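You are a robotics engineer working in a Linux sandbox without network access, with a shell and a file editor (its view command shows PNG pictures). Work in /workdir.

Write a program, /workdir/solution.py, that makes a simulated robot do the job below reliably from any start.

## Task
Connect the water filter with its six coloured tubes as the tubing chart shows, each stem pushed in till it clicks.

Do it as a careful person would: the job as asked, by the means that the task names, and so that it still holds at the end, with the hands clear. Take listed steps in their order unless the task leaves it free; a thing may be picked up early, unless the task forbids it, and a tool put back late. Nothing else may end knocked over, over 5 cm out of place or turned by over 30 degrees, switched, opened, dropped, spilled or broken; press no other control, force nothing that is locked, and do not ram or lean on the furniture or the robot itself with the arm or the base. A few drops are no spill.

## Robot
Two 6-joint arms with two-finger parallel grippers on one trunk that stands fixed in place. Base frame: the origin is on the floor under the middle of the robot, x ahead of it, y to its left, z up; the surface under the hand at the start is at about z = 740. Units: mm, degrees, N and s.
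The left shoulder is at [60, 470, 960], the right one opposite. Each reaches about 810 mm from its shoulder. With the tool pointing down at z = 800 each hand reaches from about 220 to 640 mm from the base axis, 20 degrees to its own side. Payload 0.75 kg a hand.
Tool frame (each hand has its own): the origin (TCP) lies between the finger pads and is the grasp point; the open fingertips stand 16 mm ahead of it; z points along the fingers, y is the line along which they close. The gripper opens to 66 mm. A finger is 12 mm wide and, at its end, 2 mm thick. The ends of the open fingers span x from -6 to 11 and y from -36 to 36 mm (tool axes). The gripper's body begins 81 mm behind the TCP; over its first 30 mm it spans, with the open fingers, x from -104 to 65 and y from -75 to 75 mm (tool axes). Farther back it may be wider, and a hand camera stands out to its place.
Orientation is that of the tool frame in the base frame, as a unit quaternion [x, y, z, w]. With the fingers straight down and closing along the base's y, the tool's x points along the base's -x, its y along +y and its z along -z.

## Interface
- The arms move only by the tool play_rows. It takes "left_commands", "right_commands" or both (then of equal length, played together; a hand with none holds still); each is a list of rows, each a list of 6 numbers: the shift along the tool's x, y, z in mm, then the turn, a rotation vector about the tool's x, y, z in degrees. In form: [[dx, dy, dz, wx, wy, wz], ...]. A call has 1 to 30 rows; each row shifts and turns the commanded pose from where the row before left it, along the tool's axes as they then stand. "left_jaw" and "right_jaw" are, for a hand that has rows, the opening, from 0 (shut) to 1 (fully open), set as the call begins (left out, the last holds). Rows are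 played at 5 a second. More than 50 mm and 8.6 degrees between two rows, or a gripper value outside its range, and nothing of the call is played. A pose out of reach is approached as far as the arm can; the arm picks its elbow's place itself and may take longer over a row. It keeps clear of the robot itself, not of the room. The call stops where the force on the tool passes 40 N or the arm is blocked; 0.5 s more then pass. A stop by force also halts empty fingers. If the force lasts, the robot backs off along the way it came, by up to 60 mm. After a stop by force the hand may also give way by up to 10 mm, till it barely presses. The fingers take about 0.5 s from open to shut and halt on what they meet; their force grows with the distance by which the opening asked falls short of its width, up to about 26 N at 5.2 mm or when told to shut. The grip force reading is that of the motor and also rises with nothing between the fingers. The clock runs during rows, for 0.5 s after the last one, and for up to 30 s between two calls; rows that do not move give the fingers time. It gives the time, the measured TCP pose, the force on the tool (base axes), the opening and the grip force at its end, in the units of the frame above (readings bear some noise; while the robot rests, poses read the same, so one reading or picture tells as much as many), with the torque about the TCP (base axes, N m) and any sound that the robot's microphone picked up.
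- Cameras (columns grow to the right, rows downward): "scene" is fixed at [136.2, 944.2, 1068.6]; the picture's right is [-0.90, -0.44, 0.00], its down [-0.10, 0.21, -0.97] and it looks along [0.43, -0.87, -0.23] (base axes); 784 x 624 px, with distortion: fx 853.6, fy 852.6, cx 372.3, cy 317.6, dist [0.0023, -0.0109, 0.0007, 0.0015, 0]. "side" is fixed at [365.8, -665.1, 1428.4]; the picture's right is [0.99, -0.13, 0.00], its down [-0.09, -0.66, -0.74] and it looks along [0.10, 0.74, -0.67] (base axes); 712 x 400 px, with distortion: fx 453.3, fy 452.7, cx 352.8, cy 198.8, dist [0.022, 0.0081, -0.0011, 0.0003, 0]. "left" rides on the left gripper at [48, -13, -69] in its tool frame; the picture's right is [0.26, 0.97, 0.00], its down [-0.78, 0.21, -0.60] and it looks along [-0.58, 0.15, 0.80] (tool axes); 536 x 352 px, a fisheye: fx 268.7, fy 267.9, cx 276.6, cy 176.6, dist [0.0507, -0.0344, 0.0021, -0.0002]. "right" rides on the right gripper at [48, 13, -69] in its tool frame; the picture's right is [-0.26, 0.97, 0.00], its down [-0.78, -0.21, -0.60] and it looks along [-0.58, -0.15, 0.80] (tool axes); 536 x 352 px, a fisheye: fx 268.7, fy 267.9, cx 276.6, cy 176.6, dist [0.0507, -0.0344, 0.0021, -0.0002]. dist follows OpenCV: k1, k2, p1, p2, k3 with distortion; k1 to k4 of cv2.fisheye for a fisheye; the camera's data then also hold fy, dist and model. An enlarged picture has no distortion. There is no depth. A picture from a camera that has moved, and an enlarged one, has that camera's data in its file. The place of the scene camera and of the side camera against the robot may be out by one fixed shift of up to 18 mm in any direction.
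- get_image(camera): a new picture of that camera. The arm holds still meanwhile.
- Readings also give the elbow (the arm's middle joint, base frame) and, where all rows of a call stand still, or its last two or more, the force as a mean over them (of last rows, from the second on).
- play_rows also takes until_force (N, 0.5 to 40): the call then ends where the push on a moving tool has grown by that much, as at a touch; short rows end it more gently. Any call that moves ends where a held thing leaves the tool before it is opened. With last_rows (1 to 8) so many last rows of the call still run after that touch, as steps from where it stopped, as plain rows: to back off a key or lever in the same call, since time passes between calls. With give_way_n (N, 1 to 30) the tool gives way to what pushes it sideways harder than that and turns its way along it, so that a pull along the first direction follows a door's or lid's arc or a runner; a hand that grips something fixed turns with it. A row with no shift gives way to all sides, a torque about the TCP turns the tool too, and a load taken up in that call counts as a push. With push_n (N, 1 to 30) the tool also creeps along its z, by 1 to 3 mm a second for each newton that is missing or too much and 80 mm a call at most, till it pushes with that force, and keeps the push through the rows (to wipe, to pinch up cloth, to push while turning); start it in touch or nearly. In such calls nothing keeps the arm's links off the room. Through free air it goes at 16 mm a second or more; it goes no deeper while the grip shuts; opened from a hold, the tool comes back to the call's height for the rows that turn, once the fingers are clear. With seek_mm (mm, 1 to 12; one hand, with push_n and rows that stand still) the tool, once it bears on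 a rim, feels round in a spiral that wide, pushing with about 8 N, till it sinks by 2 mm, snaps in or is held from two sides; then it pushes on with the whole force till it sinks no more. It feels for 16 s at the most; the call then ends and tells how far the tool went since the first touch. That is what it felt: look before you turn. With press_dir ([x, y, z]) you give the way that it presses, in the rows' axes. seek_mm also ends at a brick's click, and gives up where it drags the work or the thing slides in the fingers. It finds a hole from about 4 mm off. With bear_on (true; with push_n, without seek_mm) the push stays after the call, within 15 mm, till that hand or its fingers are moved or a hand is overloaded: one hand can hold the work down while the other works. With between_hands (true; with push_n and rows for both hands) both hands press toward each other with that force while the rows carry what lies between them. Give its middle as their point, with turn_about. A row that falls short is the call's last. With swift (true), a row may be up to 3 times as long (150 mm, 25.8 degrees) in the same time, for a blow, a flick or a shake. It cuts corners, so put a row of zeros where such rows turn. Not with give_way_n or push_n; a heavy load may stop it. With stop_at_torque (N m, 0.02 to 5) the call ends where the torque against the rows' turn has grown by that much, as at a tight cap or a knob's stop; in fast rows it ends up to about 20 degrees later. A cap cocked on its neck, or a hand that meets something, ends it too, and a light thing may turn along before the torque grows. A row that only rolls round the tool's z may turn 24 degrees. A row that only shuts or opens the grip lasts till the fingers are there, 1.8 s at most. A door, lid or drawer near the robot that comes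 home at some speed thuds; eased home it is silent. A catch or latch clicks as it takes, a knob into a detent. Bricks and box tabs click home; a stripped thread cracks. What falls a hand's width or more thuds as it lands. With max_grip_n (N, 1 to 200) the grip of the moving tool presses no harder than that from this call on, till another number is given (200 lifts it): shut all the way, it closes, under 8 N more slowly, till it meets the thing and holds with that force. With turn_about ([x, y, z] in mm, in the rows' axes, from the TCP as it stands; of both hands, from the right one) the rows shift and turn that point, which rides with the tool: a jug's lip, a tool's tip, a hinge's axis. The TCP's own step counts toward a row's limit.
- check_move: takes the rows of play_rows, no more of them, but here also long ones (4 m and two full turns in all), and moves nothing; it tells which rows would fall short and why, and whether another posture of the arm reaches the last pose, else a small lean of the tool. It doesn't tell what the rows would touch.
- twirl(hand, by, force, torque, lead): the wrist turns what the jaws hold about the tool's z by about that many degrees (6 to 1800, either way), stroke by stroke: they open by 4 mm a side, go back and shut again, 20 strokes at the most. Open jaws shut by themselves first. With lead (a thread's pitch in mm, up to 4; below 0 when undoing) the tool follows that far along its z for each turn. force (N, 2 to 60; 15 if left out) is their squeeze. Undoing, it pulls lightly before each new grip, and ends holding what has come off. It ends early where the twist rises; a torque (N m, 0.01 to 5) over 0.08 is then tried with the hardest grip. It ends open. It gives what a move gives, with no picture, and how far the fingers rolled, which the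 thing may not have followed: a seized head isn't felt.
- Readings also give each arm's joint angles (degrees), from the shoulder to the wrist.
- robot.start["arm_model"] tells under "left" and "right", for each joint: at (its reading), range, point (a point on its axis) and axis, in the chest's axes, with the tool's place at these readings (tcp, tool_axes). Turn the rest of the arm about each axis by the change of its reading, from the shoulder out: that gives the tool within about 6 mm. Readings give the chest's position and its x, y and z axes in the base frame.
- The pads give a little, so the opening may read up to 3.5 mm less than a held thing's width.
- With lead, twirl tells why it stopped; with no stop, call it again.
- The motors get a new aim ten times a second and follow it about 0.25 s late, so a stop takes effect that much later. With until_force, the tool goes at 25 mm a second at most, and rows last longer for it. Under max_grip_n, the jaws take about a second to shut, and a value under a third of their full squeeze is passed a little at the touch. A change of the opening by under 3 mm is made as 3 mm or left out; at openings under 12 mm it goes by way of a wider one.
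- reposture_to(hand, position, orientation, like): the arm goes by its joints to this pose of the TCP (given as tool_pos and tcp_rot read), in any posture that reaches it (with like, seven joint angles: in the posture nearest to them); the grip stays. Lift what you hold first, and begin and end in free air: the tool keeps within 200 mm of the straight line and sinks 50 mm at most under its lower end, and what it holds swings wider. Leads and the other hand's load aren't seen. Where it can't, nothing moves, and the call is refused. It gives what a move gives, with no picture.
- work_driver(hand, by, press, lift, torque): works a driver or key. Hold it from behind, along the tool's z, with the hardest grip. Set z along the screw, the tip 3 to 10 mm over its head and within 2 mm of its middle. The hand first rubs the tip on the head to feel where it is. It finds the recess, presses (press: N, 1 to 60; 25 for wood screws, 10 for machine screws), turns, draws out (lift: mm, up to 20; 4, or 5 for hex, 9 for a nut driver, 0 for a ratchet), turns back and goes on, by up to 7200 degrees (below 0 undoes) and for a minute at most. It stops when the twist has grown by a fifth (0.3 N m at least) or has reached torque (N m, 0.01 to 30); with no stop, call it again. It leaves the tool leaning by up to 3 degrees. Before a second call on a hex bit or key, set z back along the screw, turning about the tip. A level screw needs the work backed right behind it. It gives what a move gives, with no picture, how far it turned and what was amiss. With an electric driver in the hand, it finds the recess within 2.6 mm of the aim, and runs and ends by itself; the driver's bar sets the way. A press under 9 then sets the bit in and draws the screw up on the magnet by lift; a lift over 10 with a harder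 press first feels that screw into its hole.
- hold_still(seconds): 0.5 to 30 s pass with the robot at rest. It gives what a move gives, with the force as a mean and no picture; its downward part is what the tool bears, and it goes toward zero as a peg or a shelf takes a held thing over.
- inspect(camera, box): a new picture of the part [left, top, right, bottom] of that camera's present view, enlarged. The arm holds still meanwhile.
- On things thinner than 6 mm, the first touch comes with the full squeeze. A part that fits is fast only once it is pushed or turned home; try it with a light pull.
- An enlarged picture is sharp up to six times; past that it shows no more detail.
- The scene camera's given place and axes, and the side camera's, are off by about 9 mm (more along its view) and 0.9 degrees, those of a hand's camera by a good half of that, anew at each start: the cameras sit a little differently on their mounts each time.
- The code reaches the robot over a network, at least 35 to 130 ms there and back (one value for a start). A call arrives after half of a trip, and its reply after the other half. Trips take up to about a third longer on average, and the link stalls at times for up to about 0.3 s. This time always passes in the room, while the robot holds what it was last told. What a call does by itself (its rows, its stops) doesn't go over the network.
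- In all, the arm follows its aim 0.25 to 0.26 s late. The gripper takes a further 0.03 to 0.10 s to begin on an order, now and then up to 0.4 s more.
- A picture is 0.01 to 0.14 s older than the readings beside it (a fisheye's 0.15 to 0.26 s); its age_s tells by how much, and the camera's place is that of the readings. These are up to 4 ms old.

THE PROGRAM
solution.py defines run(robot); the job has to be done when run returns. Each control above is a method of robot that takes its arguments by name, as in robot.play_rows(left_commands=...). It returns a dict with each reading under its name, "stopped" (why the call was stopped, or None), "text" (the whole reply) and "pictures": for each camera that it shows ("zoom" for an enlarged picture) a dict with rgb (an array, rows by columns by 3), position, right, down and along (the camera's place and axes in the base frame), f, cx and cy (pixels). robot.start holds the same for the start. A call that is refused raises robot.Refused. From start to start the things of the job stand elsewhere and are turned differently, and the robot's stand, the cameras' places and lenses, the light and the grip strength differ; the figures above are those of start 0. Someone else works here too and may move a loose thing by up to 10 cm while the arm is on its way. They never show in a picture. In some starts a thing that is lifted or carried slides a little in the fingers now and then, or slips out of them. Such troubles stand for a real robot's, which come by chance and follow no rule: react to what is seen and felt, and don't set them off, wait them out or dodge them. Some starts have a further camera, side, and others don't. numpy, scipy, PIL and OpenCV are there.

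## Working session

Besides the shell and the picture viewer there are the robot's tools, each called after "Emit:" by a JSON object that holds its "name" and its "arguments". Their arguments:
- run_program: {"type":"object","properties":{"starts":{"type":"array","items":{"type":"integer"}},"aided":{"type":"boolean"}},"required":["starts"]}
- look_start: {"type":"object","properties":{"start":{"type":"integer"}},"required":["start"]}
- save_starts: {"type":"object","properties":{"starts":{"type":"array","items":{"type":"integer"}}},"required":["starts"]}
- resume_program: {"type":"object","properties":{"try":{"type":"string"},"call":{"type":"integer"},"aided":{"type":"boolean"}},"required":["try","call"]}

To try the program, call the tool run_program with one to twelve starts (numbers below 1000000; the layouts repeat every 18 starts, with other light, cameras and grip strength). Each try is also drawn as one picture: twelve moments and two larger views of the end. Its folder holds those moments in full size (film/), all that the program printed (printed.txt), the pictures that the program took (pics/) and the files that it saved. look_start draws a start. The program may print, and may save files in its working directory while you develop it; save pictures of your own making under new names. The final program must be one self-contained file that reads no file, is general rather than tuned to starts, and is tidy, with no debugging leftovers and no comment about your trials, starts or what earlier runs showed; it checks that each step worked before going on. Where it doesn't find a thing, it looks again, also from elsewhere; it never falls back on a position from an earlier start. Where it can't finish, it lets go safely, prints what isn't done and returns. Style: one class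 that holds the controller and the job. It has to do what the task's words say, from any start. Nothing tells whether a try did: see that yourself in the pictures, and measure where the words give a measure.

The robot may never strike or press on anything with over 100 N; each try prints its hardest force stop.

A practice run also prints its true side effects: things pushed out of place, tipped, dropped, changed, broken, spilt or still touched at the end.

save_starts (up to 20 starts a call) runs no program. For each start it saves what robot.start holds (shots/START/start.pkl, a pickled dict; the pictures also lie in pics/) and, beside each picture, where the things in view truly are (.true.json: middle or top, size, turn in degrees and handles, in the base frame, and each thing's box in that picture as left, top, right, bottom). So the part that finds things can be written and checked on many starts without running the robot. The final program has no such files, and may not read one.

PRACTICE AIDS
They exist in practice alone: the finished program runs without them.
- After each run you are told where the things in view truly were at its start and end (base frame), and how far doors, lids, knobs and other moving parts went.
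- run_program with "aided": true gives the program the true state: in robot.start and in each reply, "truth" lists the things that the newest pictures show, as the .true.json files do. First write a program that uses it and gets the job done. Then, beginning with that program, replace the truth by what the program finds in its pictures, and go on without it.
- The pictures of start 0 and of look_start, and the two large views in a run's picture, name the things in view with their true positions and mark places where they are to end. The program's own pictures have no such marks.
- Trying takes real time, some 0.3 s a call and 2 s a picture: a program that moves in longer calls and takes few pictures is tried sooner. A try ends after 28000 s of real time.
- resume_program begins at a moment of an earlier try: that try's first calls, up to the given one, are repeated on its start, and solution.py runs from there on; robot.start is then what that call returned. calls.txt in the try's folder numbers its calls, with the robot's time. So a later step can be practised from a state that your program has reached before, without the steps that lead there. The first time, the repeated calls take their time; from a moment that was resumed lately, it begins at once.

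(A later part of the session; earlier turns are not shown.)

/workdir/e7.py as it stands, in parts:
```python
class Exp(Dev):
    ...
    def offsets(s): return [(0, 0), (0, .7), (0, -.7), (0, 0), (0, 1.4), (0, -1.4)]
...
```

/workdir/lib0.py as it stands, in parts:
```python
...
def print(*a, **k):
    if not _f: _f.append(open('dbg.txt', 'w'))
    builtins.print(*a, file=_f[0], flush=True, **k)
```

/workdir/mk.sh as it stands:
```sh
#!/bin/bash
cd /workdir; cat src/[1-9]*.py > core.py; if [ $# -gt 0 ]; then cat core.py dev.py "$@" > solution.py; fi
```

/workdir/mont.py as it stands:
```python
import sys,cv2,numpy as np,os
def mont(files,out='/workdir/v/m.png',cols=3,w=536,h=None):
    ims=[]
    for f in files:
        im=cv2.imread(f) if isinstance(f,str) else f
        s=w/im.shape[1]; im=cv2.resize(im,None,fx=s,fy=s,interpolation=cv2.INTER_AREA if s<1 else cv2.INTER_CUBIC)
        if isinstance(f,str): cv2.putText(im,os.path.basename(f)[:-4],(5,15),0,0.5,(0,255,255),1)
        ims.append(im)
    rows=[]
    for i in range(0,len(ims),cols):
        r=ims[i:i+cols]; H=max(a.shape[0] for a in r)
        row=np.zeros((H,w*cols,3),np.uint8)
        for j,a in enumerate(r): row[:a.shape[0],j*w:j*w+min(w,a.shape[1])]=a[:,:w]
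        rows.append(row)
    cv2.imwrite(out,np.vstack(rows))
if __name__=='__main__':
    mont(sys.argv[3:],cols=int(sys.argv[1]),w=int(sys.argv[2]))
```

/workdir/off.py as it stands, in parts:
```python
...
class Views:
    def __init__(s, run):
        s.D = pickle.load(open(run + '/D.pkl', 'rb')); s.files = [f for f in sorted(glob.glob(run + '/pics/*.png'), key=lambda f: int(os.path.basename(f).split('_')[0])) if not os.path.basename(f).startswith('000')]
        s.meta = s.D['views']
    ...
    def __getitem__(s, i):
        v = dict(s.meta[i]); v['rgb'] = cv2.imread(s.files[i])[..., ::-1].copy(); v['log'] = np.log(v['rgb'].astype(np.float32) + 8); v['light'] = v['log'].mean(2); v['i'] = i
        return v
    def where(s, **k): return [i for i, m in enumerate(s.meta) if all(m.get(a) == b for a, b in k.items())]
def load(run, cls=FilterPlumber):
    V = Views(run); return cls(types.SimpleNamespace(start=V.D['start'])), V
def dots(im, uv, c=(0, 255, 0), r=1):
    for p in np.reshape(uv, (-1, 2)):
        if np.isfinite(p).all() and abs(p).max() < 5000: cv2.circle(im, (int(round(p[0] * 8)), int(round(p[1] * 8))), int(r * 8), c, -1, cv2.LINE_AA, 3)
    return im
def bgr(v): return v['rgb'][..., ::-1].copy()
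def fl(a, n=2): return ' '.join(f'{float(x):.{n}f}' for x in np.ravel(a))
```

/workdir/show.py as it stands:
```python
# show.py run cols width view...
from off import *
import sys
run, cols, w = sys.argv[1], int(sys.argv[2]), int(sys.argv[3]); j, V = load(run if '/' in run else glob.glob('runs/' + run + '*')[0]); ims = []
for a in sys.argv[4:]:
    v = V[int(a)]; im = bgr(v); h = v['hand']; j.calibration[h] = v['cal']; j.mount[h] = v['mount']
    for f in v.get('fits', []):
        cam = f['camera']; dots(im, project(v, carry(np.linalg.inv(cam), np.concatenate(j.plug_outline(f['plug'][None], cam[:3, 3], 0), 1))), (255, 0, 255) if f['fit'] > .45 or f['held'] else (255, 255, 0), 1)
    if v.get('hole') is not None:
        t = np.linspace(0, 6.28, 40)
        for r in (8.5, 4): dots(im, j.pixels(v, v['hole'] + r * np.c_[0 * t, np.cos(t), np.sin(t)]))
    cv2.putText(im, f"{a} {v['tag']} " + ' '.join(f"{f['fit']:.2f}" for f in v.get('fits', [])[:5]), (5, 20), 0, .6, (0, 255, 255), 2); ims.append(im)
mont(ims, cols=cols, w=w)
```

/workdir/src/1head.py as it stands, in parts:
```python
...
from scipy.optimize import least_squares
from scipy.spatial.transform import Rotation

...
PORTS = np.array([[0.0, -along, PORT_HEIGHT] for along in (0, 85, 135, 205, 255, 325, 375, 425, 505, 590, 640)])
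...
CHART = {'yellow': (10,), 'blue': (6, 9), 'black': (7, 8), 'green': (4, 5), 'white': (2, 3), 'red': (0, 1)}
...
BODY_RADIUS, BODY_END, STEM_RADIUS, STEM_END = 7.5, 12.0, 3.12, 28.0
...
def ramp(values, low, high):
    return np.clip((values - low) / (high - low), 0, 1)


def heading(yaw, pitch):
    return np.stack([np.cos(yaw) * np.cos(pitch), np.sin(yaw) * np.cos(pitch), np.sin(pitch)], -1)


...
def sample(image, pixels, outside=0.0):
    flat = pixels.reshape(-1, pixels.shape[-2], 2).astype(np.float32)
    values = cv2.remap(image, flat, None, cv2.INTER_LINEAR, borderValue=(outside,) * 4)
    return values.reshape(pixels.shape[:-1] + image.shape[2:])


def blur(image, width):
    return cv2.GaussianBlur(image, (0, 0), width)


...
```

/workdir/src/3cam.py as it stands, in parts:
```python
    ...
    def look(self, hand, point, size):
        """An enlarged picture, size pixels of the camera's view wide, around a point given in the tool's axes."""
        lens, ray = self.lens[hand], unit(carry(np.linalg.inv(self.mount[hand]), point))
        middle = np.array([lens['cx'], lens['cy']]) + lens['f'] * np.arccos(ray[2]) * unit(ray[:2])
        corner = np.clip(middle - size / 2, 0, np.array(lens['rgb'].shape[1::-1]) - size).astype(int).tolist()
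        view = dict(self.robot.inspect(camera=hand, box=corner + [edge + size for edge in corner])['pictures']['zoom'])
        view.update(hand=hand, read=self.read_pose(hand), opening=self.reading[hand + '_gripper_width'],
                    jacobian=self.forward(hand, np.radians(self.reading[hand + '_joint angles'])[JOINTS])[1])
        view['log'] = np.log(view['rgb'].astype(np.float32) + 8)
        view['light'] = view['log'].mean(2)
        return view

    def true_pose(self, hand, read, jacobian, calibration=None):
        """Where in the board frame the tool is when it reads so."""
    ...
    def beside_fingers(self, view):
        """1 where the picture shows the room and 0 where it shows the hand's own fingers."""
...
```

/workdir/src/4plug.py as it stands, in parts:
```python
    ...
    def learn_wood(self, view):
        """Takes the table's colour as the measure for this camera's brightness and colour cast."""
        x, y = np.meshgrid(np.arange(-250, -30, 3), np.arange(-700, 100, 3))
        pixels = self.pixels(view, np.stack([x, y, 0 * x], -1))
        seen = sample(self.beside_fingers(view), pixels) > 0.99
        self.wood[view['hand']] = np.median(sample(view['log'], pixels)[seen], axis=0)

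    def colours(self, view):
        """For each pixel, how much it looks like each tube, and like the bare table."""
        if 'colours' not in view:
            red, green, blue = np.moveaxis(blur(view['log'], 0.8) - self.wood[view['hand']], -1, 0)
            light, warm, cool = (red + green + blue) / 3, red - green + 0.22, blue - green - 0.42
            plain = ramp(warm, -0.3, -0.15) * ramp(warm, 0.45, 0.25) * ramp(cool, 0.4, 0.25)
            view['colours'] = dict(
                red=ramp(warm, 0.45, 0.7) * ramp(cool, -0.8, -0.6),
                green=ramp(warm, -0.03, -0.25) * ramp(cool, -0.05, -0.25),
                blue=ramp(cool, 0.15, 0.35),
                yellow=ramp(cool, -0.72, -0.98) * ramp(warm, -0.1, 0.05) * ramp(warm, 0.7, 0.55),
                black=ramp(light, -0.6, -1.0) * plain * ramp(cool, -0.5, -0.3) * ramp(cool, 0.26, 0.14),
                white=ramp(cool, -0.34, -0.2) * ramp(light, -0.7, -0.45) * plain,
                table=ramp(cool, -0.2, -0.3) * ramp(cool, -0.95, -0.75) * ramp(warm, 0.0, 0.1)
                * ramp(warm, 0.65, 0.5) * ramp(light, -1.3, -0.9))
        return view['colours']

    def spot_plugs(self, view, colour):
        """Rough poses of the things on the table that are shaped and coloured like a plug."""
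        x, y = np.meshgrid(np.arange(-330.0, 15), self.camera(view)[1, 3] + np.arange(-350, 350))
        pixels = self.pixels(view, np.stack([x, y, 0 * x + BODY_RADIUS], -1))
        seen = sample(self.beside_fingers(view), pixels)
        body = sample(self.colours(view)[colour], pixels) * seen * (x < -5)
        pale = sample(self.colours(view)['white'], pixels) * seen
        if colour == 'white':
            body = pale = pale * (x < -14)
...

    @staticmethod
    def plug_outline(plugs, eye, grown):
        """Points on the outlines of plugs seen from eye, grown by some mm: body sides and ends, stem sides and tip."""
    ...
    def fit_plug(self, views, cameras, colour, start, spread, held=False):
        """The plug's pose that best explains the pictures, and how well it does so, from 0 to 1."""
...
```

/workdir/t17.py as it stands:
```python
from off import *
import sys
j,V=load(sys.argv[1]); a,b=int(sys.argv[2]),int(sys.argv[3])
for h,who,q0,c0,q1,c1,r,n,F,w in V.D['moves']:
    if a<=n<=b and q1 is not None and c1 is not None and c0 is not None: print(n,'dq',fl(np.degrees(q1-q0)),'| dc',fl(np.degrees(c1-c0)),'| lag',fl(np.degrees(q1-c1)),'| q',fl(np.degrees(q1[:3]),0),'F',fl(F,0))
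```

View /workdir/v/m.png

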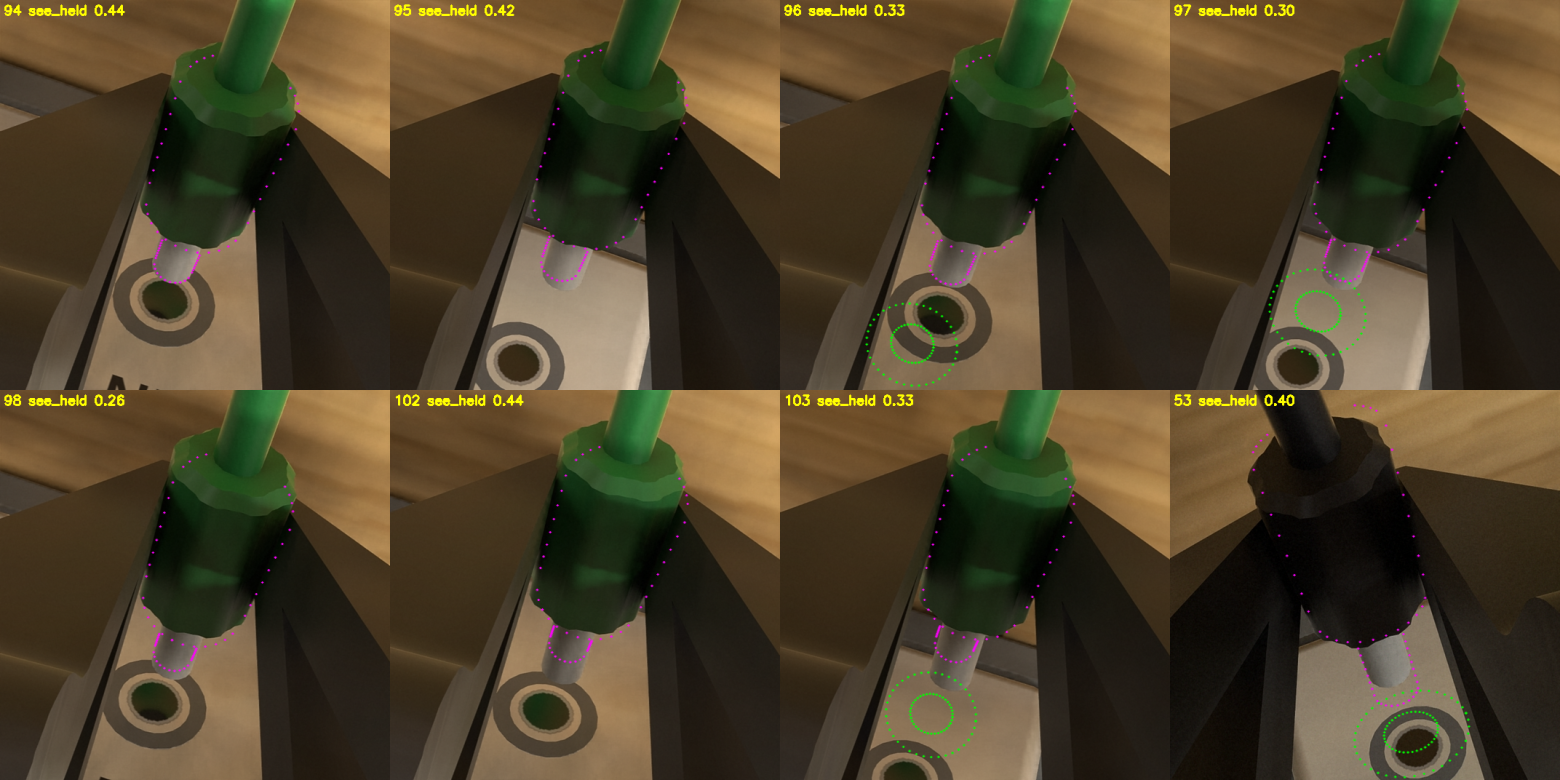

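```bash
cd /workdir; ls runs/023_start4/pics | sed 's/[0-9]*_//' | sort | uniq -c; sed -i "s#glob.glob(run + '/pics/\*.png')#glob.glob(run + '/pics/*zoom*.png')#" off.py; python3 show.py runs/023_start4 4 390 94 95 96 98 102 103 104 53; grep -A12 "INSERT left green 4" runs/023_start5/dbg.txt; python3 t17.py runs/023_start5 210 221
```

```text
      1 left.json
      1 left.png
      1 right.json
      1 right.png
     23 scene.json
     23 scene.png
      1 side.json
      1 side.png
    105 zoom.json
    105 zoom.png
INSERT left green 4 call 209
  v51 held green 0.5 0.2 -10.8 -0.2 -18.0 fit 0.41 tip -27.1 0.1 19.5 w 13.6
    hole 0.0 -0.1 -0.1
  v52 held green 0.8 0.2 -11.4 -0.2 -15.1 fit 0.34 tip -27.9 0.1 18.7 w 13.6
    hole 0.0 0.2 0.3
  v53 held green 0.4 0.2 -10.9 -0.2 -18.0 fit 0.43 tip -27.0 0.1 19.5 w 13.6
    hole 0.0 -0.1 -0.1
     gap 4 tip -3.5 0.2 1.5 F 14 -10 -4
     gap -1 tip 0.1 -2.3 5.8 F -5 3 -3
     gap -5 tip 1.4 -4.3 10.4 F -19 10 -1
  v54 held green 0.5 0.2 -10.9 -0.3 -18.2 fit 0.41 tip -27.1 0.1 19.6 w 13.6
    hole 0.0 0.1 -0.3
  v55 held green 0.5 0.2 -10.8 -0.3 -18.0 fit 0.45 tip -27.1 0.0 19.5 w 13.6
210 dq -5.18 0.70 23.05 -5.16 -20.50 14.13 | dc -5.05 2.92 24.08 -6.00 -21.21 15.23 | lag -0.01 0.46 -0.14 0.67 0.47 -0.65 | q 38 34 86 F 2 -2 4
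211 dq -0.70 5.76 -1.57 -1.44 -4.63 0.81 | dc -0.86 5.90 -2.67 -0.98 -4.29 0.64 | lag 0.15 0.32 0.94 0.21 0.14 -0.48 | q 37 39 84 F -10 6 3
212 dq -0.64 1.31 -1.93 0.59 -0.04 -0.60 | dc -0.60 1.48 -2.25 0.77 0.78 -1.19 | lag 0.11 0.15 1.25 0.03 -0.67 0.11 | q 36 41 82 F -12 8 1
214 dq -0.37 1.26 -2.57 0.31 1.63 -0.82 | dc -0.47 1.10 -2.18 0.51 1.19 -1.23 | lag 0.21 0.31 0.86 -0.18 -0.22 0.53 | q 36 42 80 F -12 8 2
215 dq -0.47 0.87 -1.52 0.47 0.44 -1.32 | dc -0.44 0.80 -1.57 0.43 0.64 -1.02 | lag 0.18 0.38 0.91 -0.13 -0.41 0.22 | q 35 43 78 F -12 8 1
217 dq -1.31 1.96 -4.92 4.22 5.00 -4.47 | dc -1.12 1.88 -4.64 3.75 4.68 -3.96 | lag -0.02 0.46 0.62 0.34 -0.09 -0.30 | q 34 45 73 F -14 8 2
219 dq 0.52 -0.73 1.91 -3.39 -3.39 2.80 | dc 0.77 -2.91 2.34 -3.50 -3.57 3.05 | lag -0.27 2.63 0.20 0.45 0.09 -0.55 | q 35 44 75 F 14 -10 -4
220 dq -0.01 0.07 -0.88 0.07 0.22 -0.24 | dc -0.31 0.86 -1.54 0.24 0.61 -0.50 | lag 0.04 1.84 0.85 0.27 -0.29 -0.29 | q 35 44 74 F -5 3 -3
221 dq -0.00 0.00 -1.09 0.58 1.11 -0.27 | dc -0.25 0.61 -1.23 0.21 0.54 -0.48 | lag 0.29 1.24 0.98 0.65 0.29 -0.07 | q 35 44 73 F -19 10 -1
```

View /workdir/v/m.png

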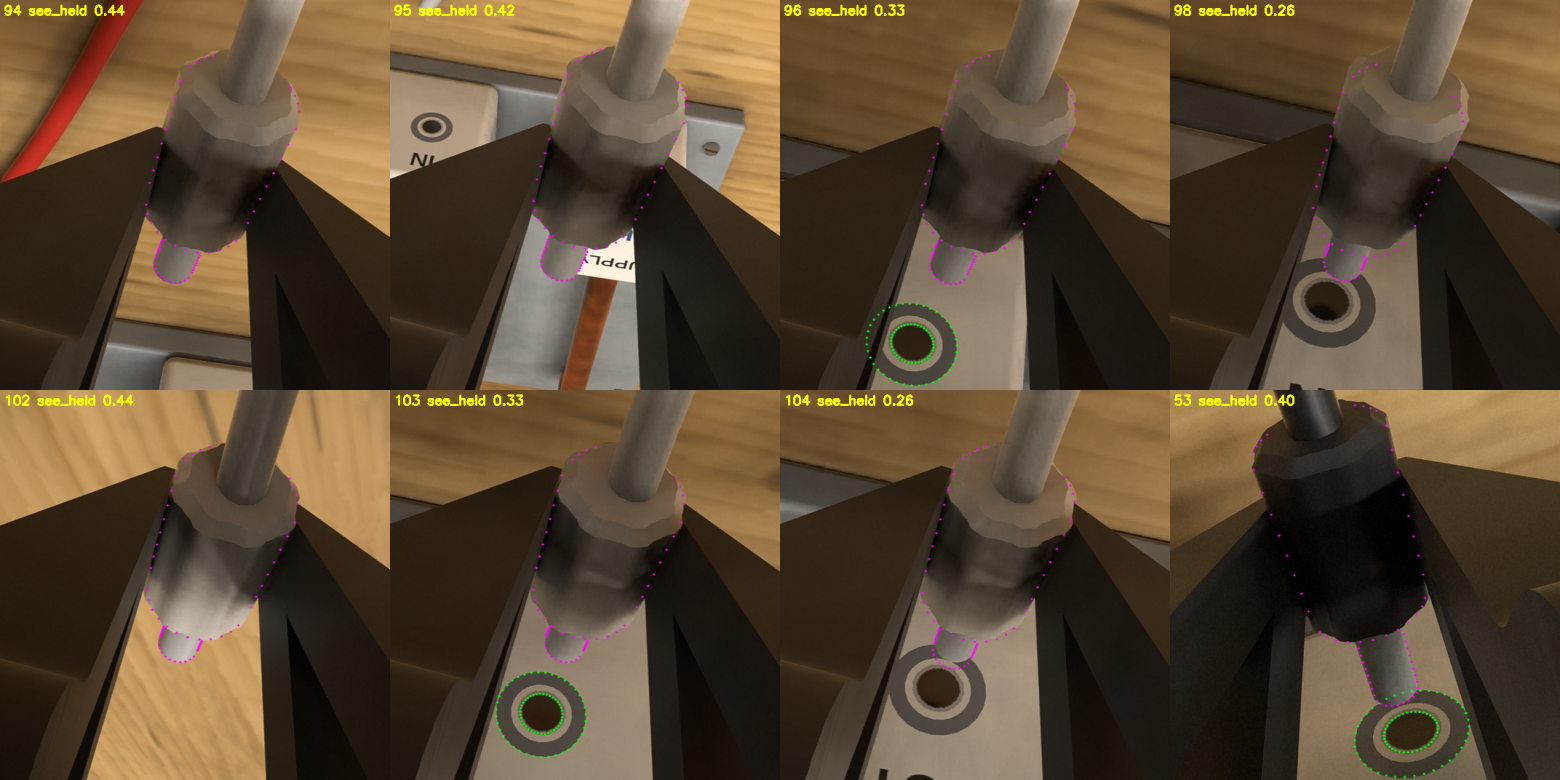

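```bash
cd /workdir
python3 -c "
from off import *
for r in (2,3,4,5):
    j,V=load('runs/022_start%d'%r); print(V.where(tag='station'))
j,V=load('runs/022_start3'); s=V.where(tag='station'); mont([bgr(V[i]) for i in s[::-1][:6]],cols=3,w=520)"
```

```text
[22, 23, 24, 25, 26, 27, 49, 50, 51, 52, 53, 54]
[22, 23, 24, 25, 26, 27, 49, 50, 51, 52, 53, 54]
[22, 23, 24, 25, 26, 27, 49, 50, 51, 52, 53, 54]
[22, 23, 24, 25, 26, 27, 52, 53, 54, 55, 56, 57]
```

View /workdir/v/m.png

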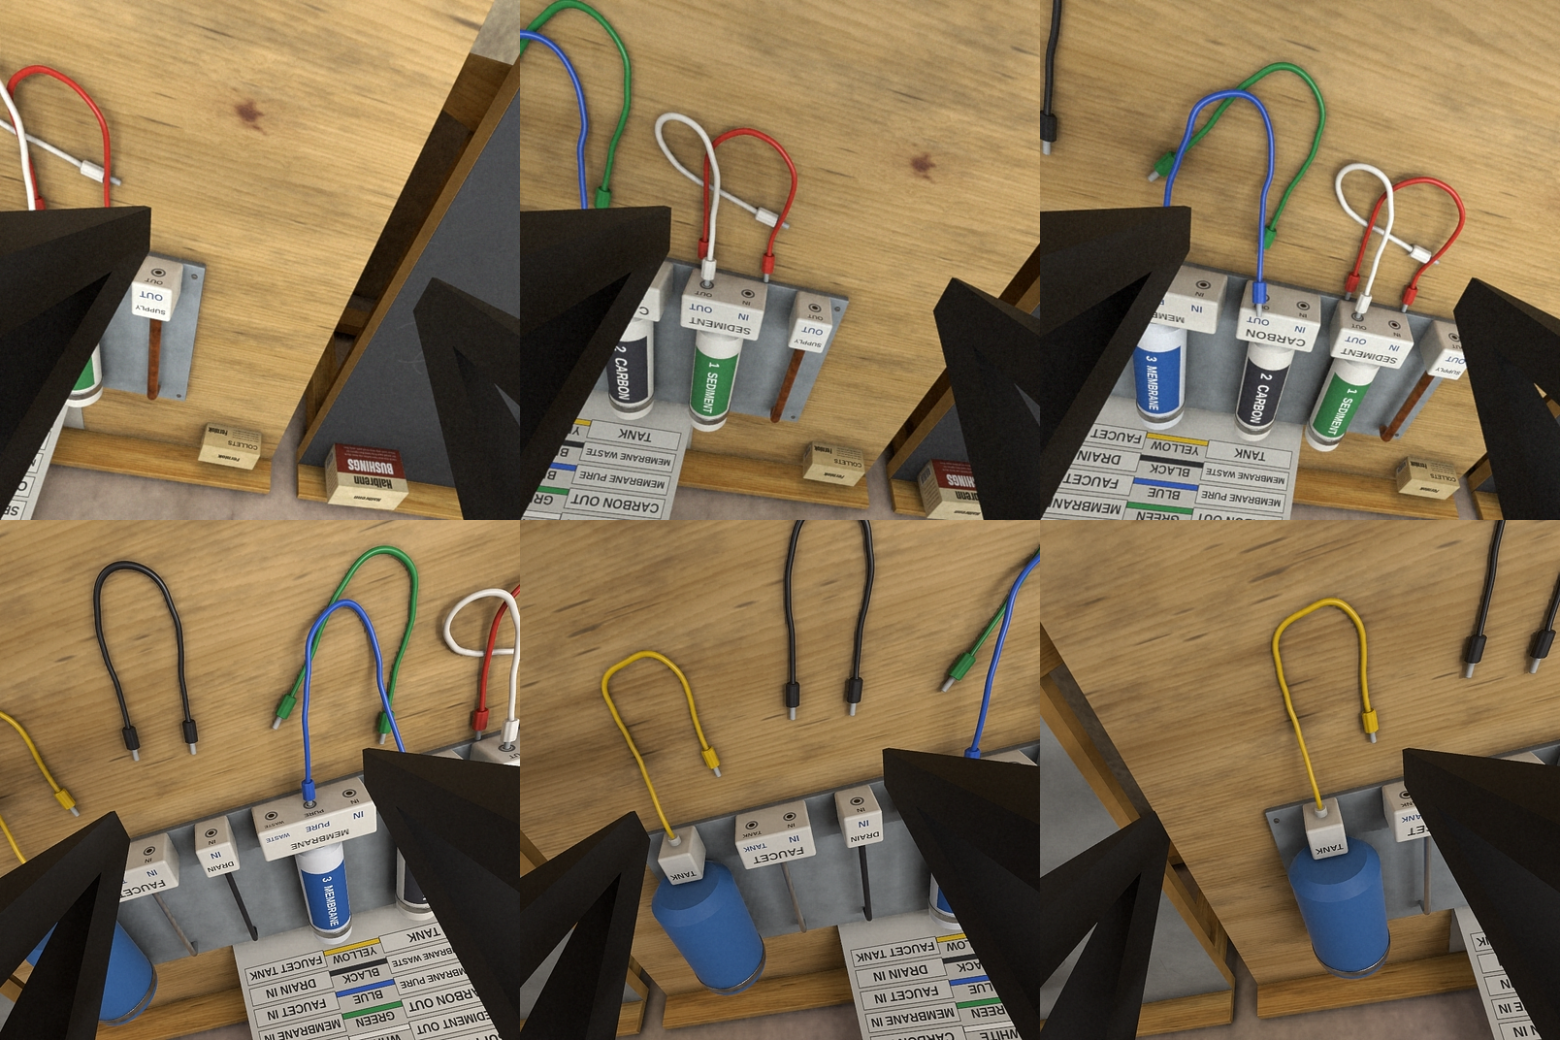

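```bash
cd /workdir; python3 - <<'E'
s=open('src/1head.py').read()
s=s.replace("from scipy.spatial.transform","from scipy.spatial import cKDTree\nfrom scipy.spatial.distance import cdist\nfrom scipy.spatial.transform")
open('src/1head.py','w').write(s)
s=open('src/3cam.py').read()
s=s.replace("""        view['light'] = view['log'].mean(2)
        return view
""","""        view['light'] = view['log'].mean(2)
        view['open'] = self.beside_fingers(view)
        return view
""")
open('src/3cam.py','w').write(s)
s=open('src/4plug.py').read()
s=s.replace("sample(self.beside_fingers(view), pixels) > 0.99","sample(view['open'], pixels) > 0.99").replace("self.beside_fingers(view)","view['open']")
s=s.replace("""
                white=ramp(cool, -0.34, -0.2) * ramp(light, -0.7, -0.45) * plain,
                table=ramp(cool, -0.2, -0.3) * ramp(cool, -0.95, -0.75) * ramp(warm, 0.0, 0.1)
                * ramp(warm, 0.65, 0.5) * ramp(light, -1.3, -0.9))""","""
                white=ramp(cool, -0.34, -0.2) * ramp(light, -0.7, -0.45) * plain)""").replace("each tube, and like the bare table.","each tube.")
a=s.index("    def spot_plugs"); b=s.index("    @staticmethod\n    def plug_outline")
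s=s[:a]+'''    def trace_tube(self, views, colour):
        """Points in space on a tube and its plugs: each pixel of its colour, at the height on which the views agree."""
        heights = np.arange(3.0, 110, 3)
        masks = [self.colours(view)[colour] * view['open'] for view in views]
        layers = [np.dstack([blur(mask, 2), view['open']]) for view, mask in zip(views, masks)]
        cloud = [np.zeros((0, 3))]
        for view, mask in zip(views, masks):
            camera = self.camera(view)
            pixels = 2 * np.argwhere(mask[::2, ::2] > 0.5)[:, ::-1] - [view['cx'] - 0.5, view['cy'] - 0.5]
            rays = np.c_[pixels / view['f'], np.ones(len(pixels))] @ camera[:3, :3].T
            points = camera[:3, 3] + rays[:, None] * ((heights - camera[2, 3]) / rays[:, 2:])[..., None]
            points = points[(points[:, -1, 0] < 0) & (points[:, 0, 0] > -400)][:6000]
            if not len(points):
                continue
            votes = sum(sample(layer, self.pixels(other, points))
                        for other, layer in zip(views, layers) if other is not view) + np.zeros(points.shape[:2] + (2,))
            near = np.exp(-cdist(points[:, 0], points[:, 0], 'sqeuclidean') / 60)
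            agreed, seen = near @ np.moveaxis(votes, -1, 0) / near.sum(1, keepdims=True)
            agreement = (agreed + 0.06) / (seen + 0.2) - 0.0015 * heights
            points = points[np.arange(len(points)), agreement.argmax(1)]
            cloud.append(points[(agreement.max(1) > 0.25) & (near.sum(1) > 8) & (points[:, 0] < -11)])
        cloud = np.vstack(cloud)
        return cloud[np.unique((cloud / [1.5, 1.5, 6]).round(), axis=0, return_index=True)[1]]

    @staticmethod
    def spot_plugs(cloud, colour):
        """Rough poses of the parts of a tube's cloud that are shaped like a plug, best first."""
        squash = np.array([1, 1, 0.15])
        tree = cKDTree(cloud * squash)

        def filled(centres, offsets):
            places = centres.reshape((-1,) + (1,) * (offsets.ndim - 1) + (3,)) + offsets
            return (tree.query(places * squash, distance_upper_bound=2.2)[0] < 2.2).mean(-1)

        yaws = np.radians(np.arange(-180, 180, 10))
        ahead, aside = heading(yaws, 0 * yaws), heading(yaws + np.pi / 2, 0 * yaws)
        centres = cloud[filled(cloud, 6.5 * ahead[::3]) > 0.6]
        centres = centres[np.unique((centres / [2.5, 2.5, 12]).round(), axis=0, return_index=True)[1]]

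        def zone(lengths, widths):
            return filled(centres, np.stack([a * ahead + b * aside for a in lengths for b in widths], 1))

        match = (zone((-9, -3, 3, 9), (-7, 7)) + 0.3 * zone((-20, -28, -36), (0,)) - 0.5 * zone((-6, 6), (-13, 13))
                 - 0.4 * zone((-20, 19), (-7.5, 7.5)) - 0.3 * zone((35, 40) if colour == 'white' else (19, 26), (0,)))
        plugs = []
        for index in np.argsort(-match, axis=None)[:(match > 0.6).sum()]:
            centre, yaw = centres[index // len(yaws)], yaws[index % len(yaws)]
            if all(np.linalg.norm(centre - plug[:3]) > 12 or np.cos(yaw - plug[3]) < -0.5 for plug in plugs):
                plugs.append(np.r_[centre[:2], max(centre[2], BODY_RADIUS), yaw, 0])
        return plugs[:8]

    def find_plugs(self, views, cloud, colour):
        """The plugs of a tube that these views show, as (fit, pose), best first."""
        found = []
        for rough in self.spot_plugs(cloud, colour):
            ends = rough[:3] + np.outer([-BODY_END, 0, STEM_END], heading(*rough[3:]))
            showing = [view for view in views if sample(view['open'], self.pixels(view, ends)).min() > 0.5]
            showing = sorted(showing, key=lambda view: abs(self.camera(view)[1, 3] - rough[1]))[:3]
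            if showing:
                spread = np.array([2, 2, 3 if len(showing) > 1 else 0.5, 0.15, 0.06 if rough[2] < 13 else 0.2])
                found.append(self.fit_plug(showing, [self.camera(view) for view in showing], colour, rough, spread)[::-1])
        found.sort(key=lambda entry: -entry[0])
        return [(fit, plug) for k, (fit, plug) in enumerate(found)
                if fit > 0.35 and all(np.linalg.norm(plug[:3] - other[:3]) > 13 for _, other in found[:k])]

'''+s[b:]
open('src/4plug.py','w').write(s)
s=open('off.py').read()
s=s.replace("""v['i'] = i
        return v""","""v['i'] = i
        s.j.mount[v['hand']] = v['mount']; v['open'] = s.j.beside_fingers(v)
        return v""").replace("V = Views(run); return cls(types.SimpleNamespace(start=V.D['start'])), V","V = Views(run); V.j = cls(types.SimpleNamespace(start=V.D['start'])); return V.j, V")
s+='''
PEN = dict(red=(0, 0, 255), green=(0, 170, 0), blue=(255, 60, 0), yellow=(0, 200, 230), black=(0, 0, 0), white=(255, 255, 255))
def setup(j, V, idx):
    views = [V[i] for i in idx]
    for v in views:
        h = v['hand']; j.calibration[h] = v['cal']
        w = [m['wood'] for m in V.meta if m['hand'] == h and m['wood'] is not None]
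        if w: j.wood[h] = w[0]
        else: j.learn_wood(v)
    return views
def plan_view(clouds, plugs, k=1.6, seated=()):
    im = np.full((int(470 * k), int(950 * k), 3), 150, np.uint8)
    top = lambda p: np.stack([(170 - p[..., 1]) * k, (10 - p[..., 0]) * k + 110 * k], -1); side = lambda p: np.stack([(170 - p[..., 1]) * k, (105 - p[..., 2]) * k], -1)
    for i, p in enumerate(PORTS): cv2.putText(im, str(i), tuple(top(p).astype(int).tolist()), 0, .5, (0, 255, 0) if i in seated else (60, 60, 60), 2)
    for c, P in clouds.items(): dots(im, top(P), PEN[c], 1); dots(im, side(P), PEN[c], .6)
    for c, L in plugs.items():
        for f, p in L:
            a, b = top(p[:3] - 12 * heading(*p[3:])).astype(int).tolist(), top(p[:3] + 28 * heading(*p[3:])).astype(int).tolist()
            cv2.arrowedLine(im, a, b, (255, 0, 255), 1, cv2.LINE_AA); cv2.putText(im, f'{f:.2f}/{p[2]:.0f}', (a[0] + 10, a[1] + 10), 0, .45, (255, 255, 0), 1)
    return im
'''
open('off.py','w').write(s)
E
./mk.sh
cat > t19.py <<'E'
from off import *
import sys
ims=[]
for a in sys.argv[1:]:
    r,k=a.split(':'); j,V=load('runs/022_start'+r); s=V.where(tag='station'); views=setup(j,V,s[6*int(k):6*int(k)+6])
    t=time.time(); C={c:j.trace_tube(views,c) for c in CHART}; t1=time.time(); P={c:j.find_plugs(views,C[c],c) for c in CHART}; print(a,'time',fl([t1-t,time.time()-t1],1),{c:len(x) for c,x in C.items()})
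    ims.append(plan_view(C,P))
mont(ims,cols=1,w=1520)
E
python3 t19.py 3:1 4:1
```

```text
3:1 time 2.1 8.9 {'yellow': 1899, 'blue': 1156, 'black': 2395, 'green': 1410, 'white': 5391, 'red': 1307}
4:1 time 1.6 7.9 {'yellow': 1971, 'blue': 1400, 'black': 1391, 'green': 1124, 'white': 5778, 'red': 1404}
```

View /workdir/v/m.png

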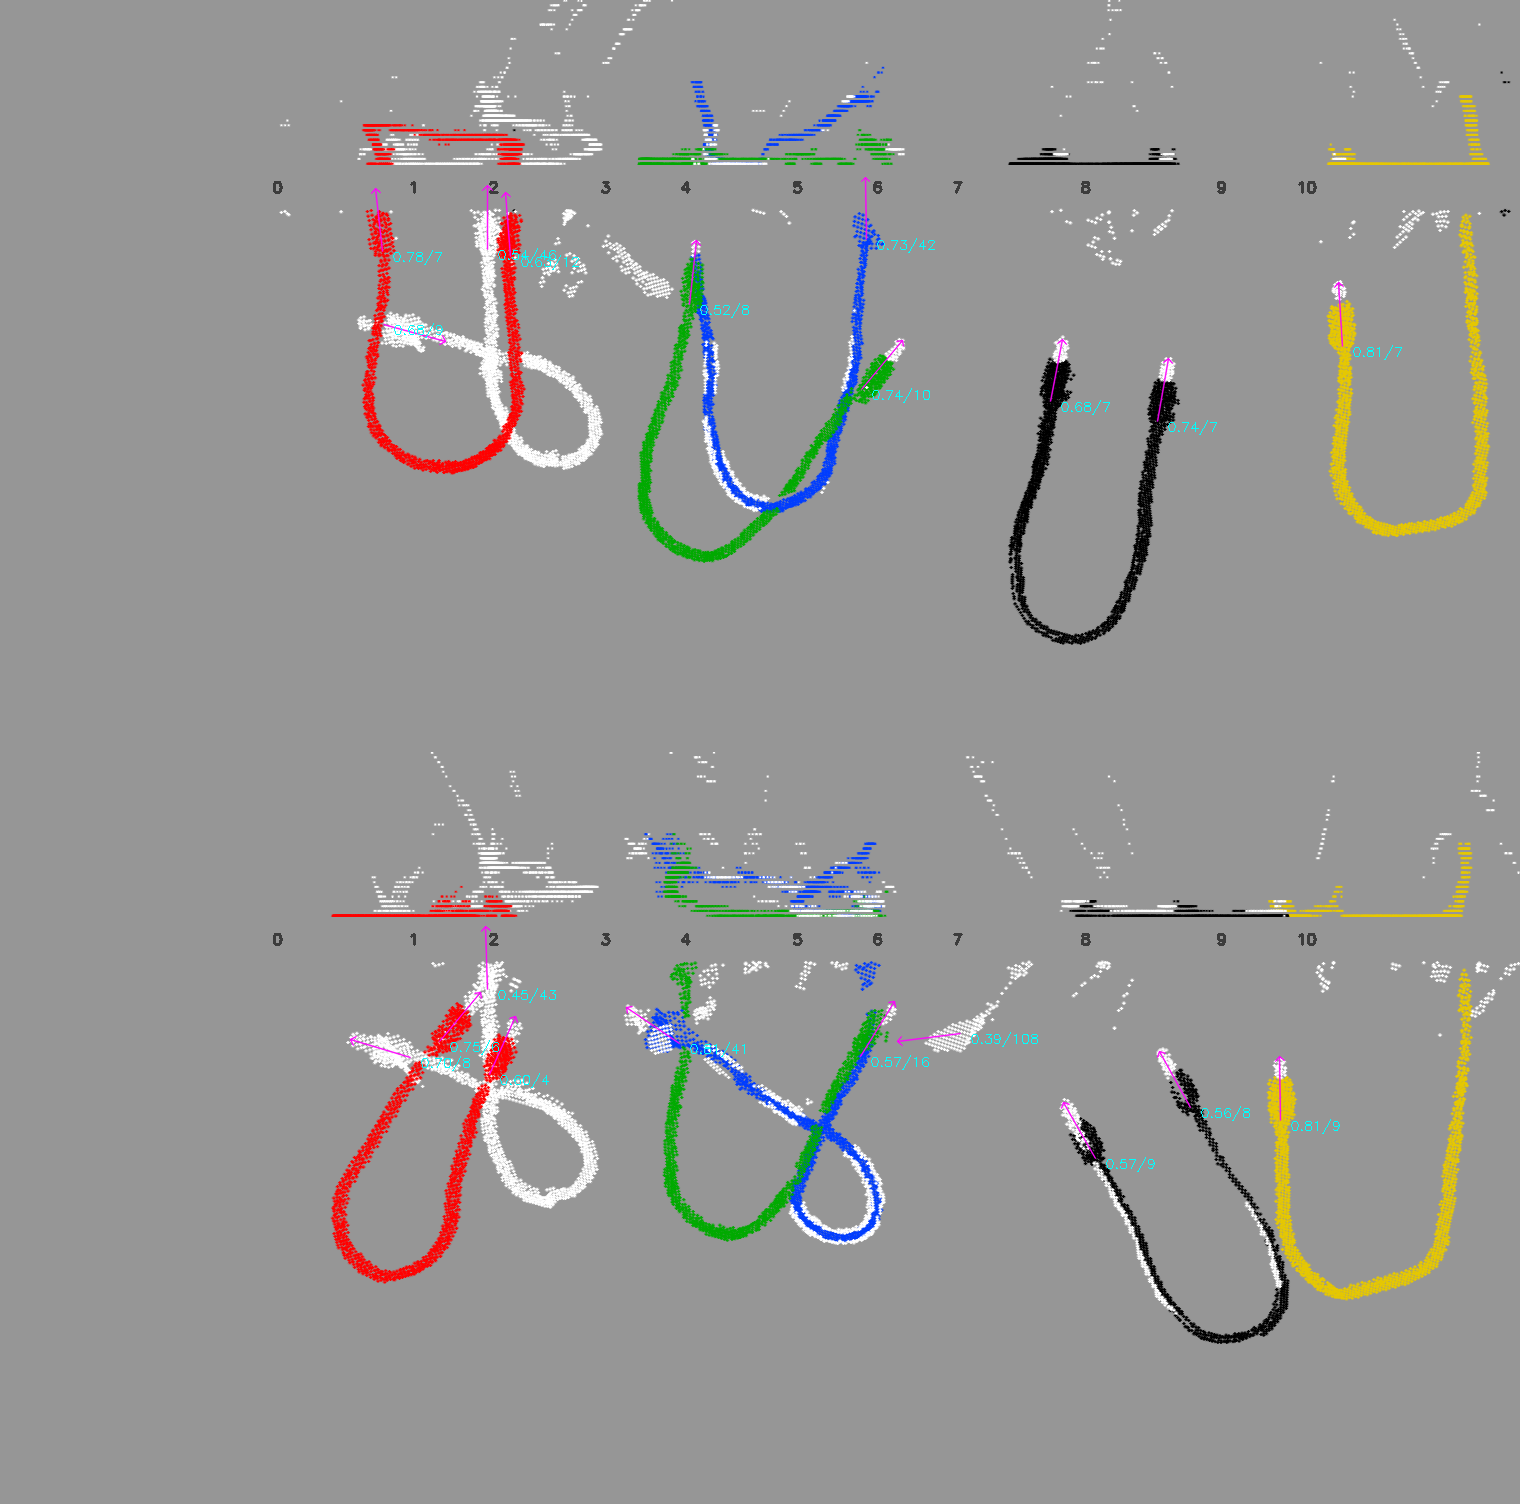

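```bash
cd /workdir; cat > t20.py <<'E'
from off import *
ims=[]
for r,i in ((4,50),(4,53),(2,52),(5,54),(3,51),(2,24)):
    j,V=load('runs/022_start%d'%r); v=setup(j,V,[i])[0]; C=j.colours(v); im=np.full((536,536,3),128.)
    for c in C: m=(C[c]*v['open'])[...,None]; im=im*(1-m)+m*PEN[c]
    red,green,blue=np.moveaxis(blur(v['log'],.8)-j.wood[v['hand']],-1,0); light=(red+green+blue)/3
    L=cv2.applyColorMap(np.clip((light+1.2)*128,0,255).astype(np.uint8),cv2.COLORMAP_JET)
    ims+= [bgr(v)[:330],im.astype(np.uint8)[:330],L[:330]]
mont(ims[:12],cols=3,w=520)
E
python3 t20.py
```

```text
(no output)
```

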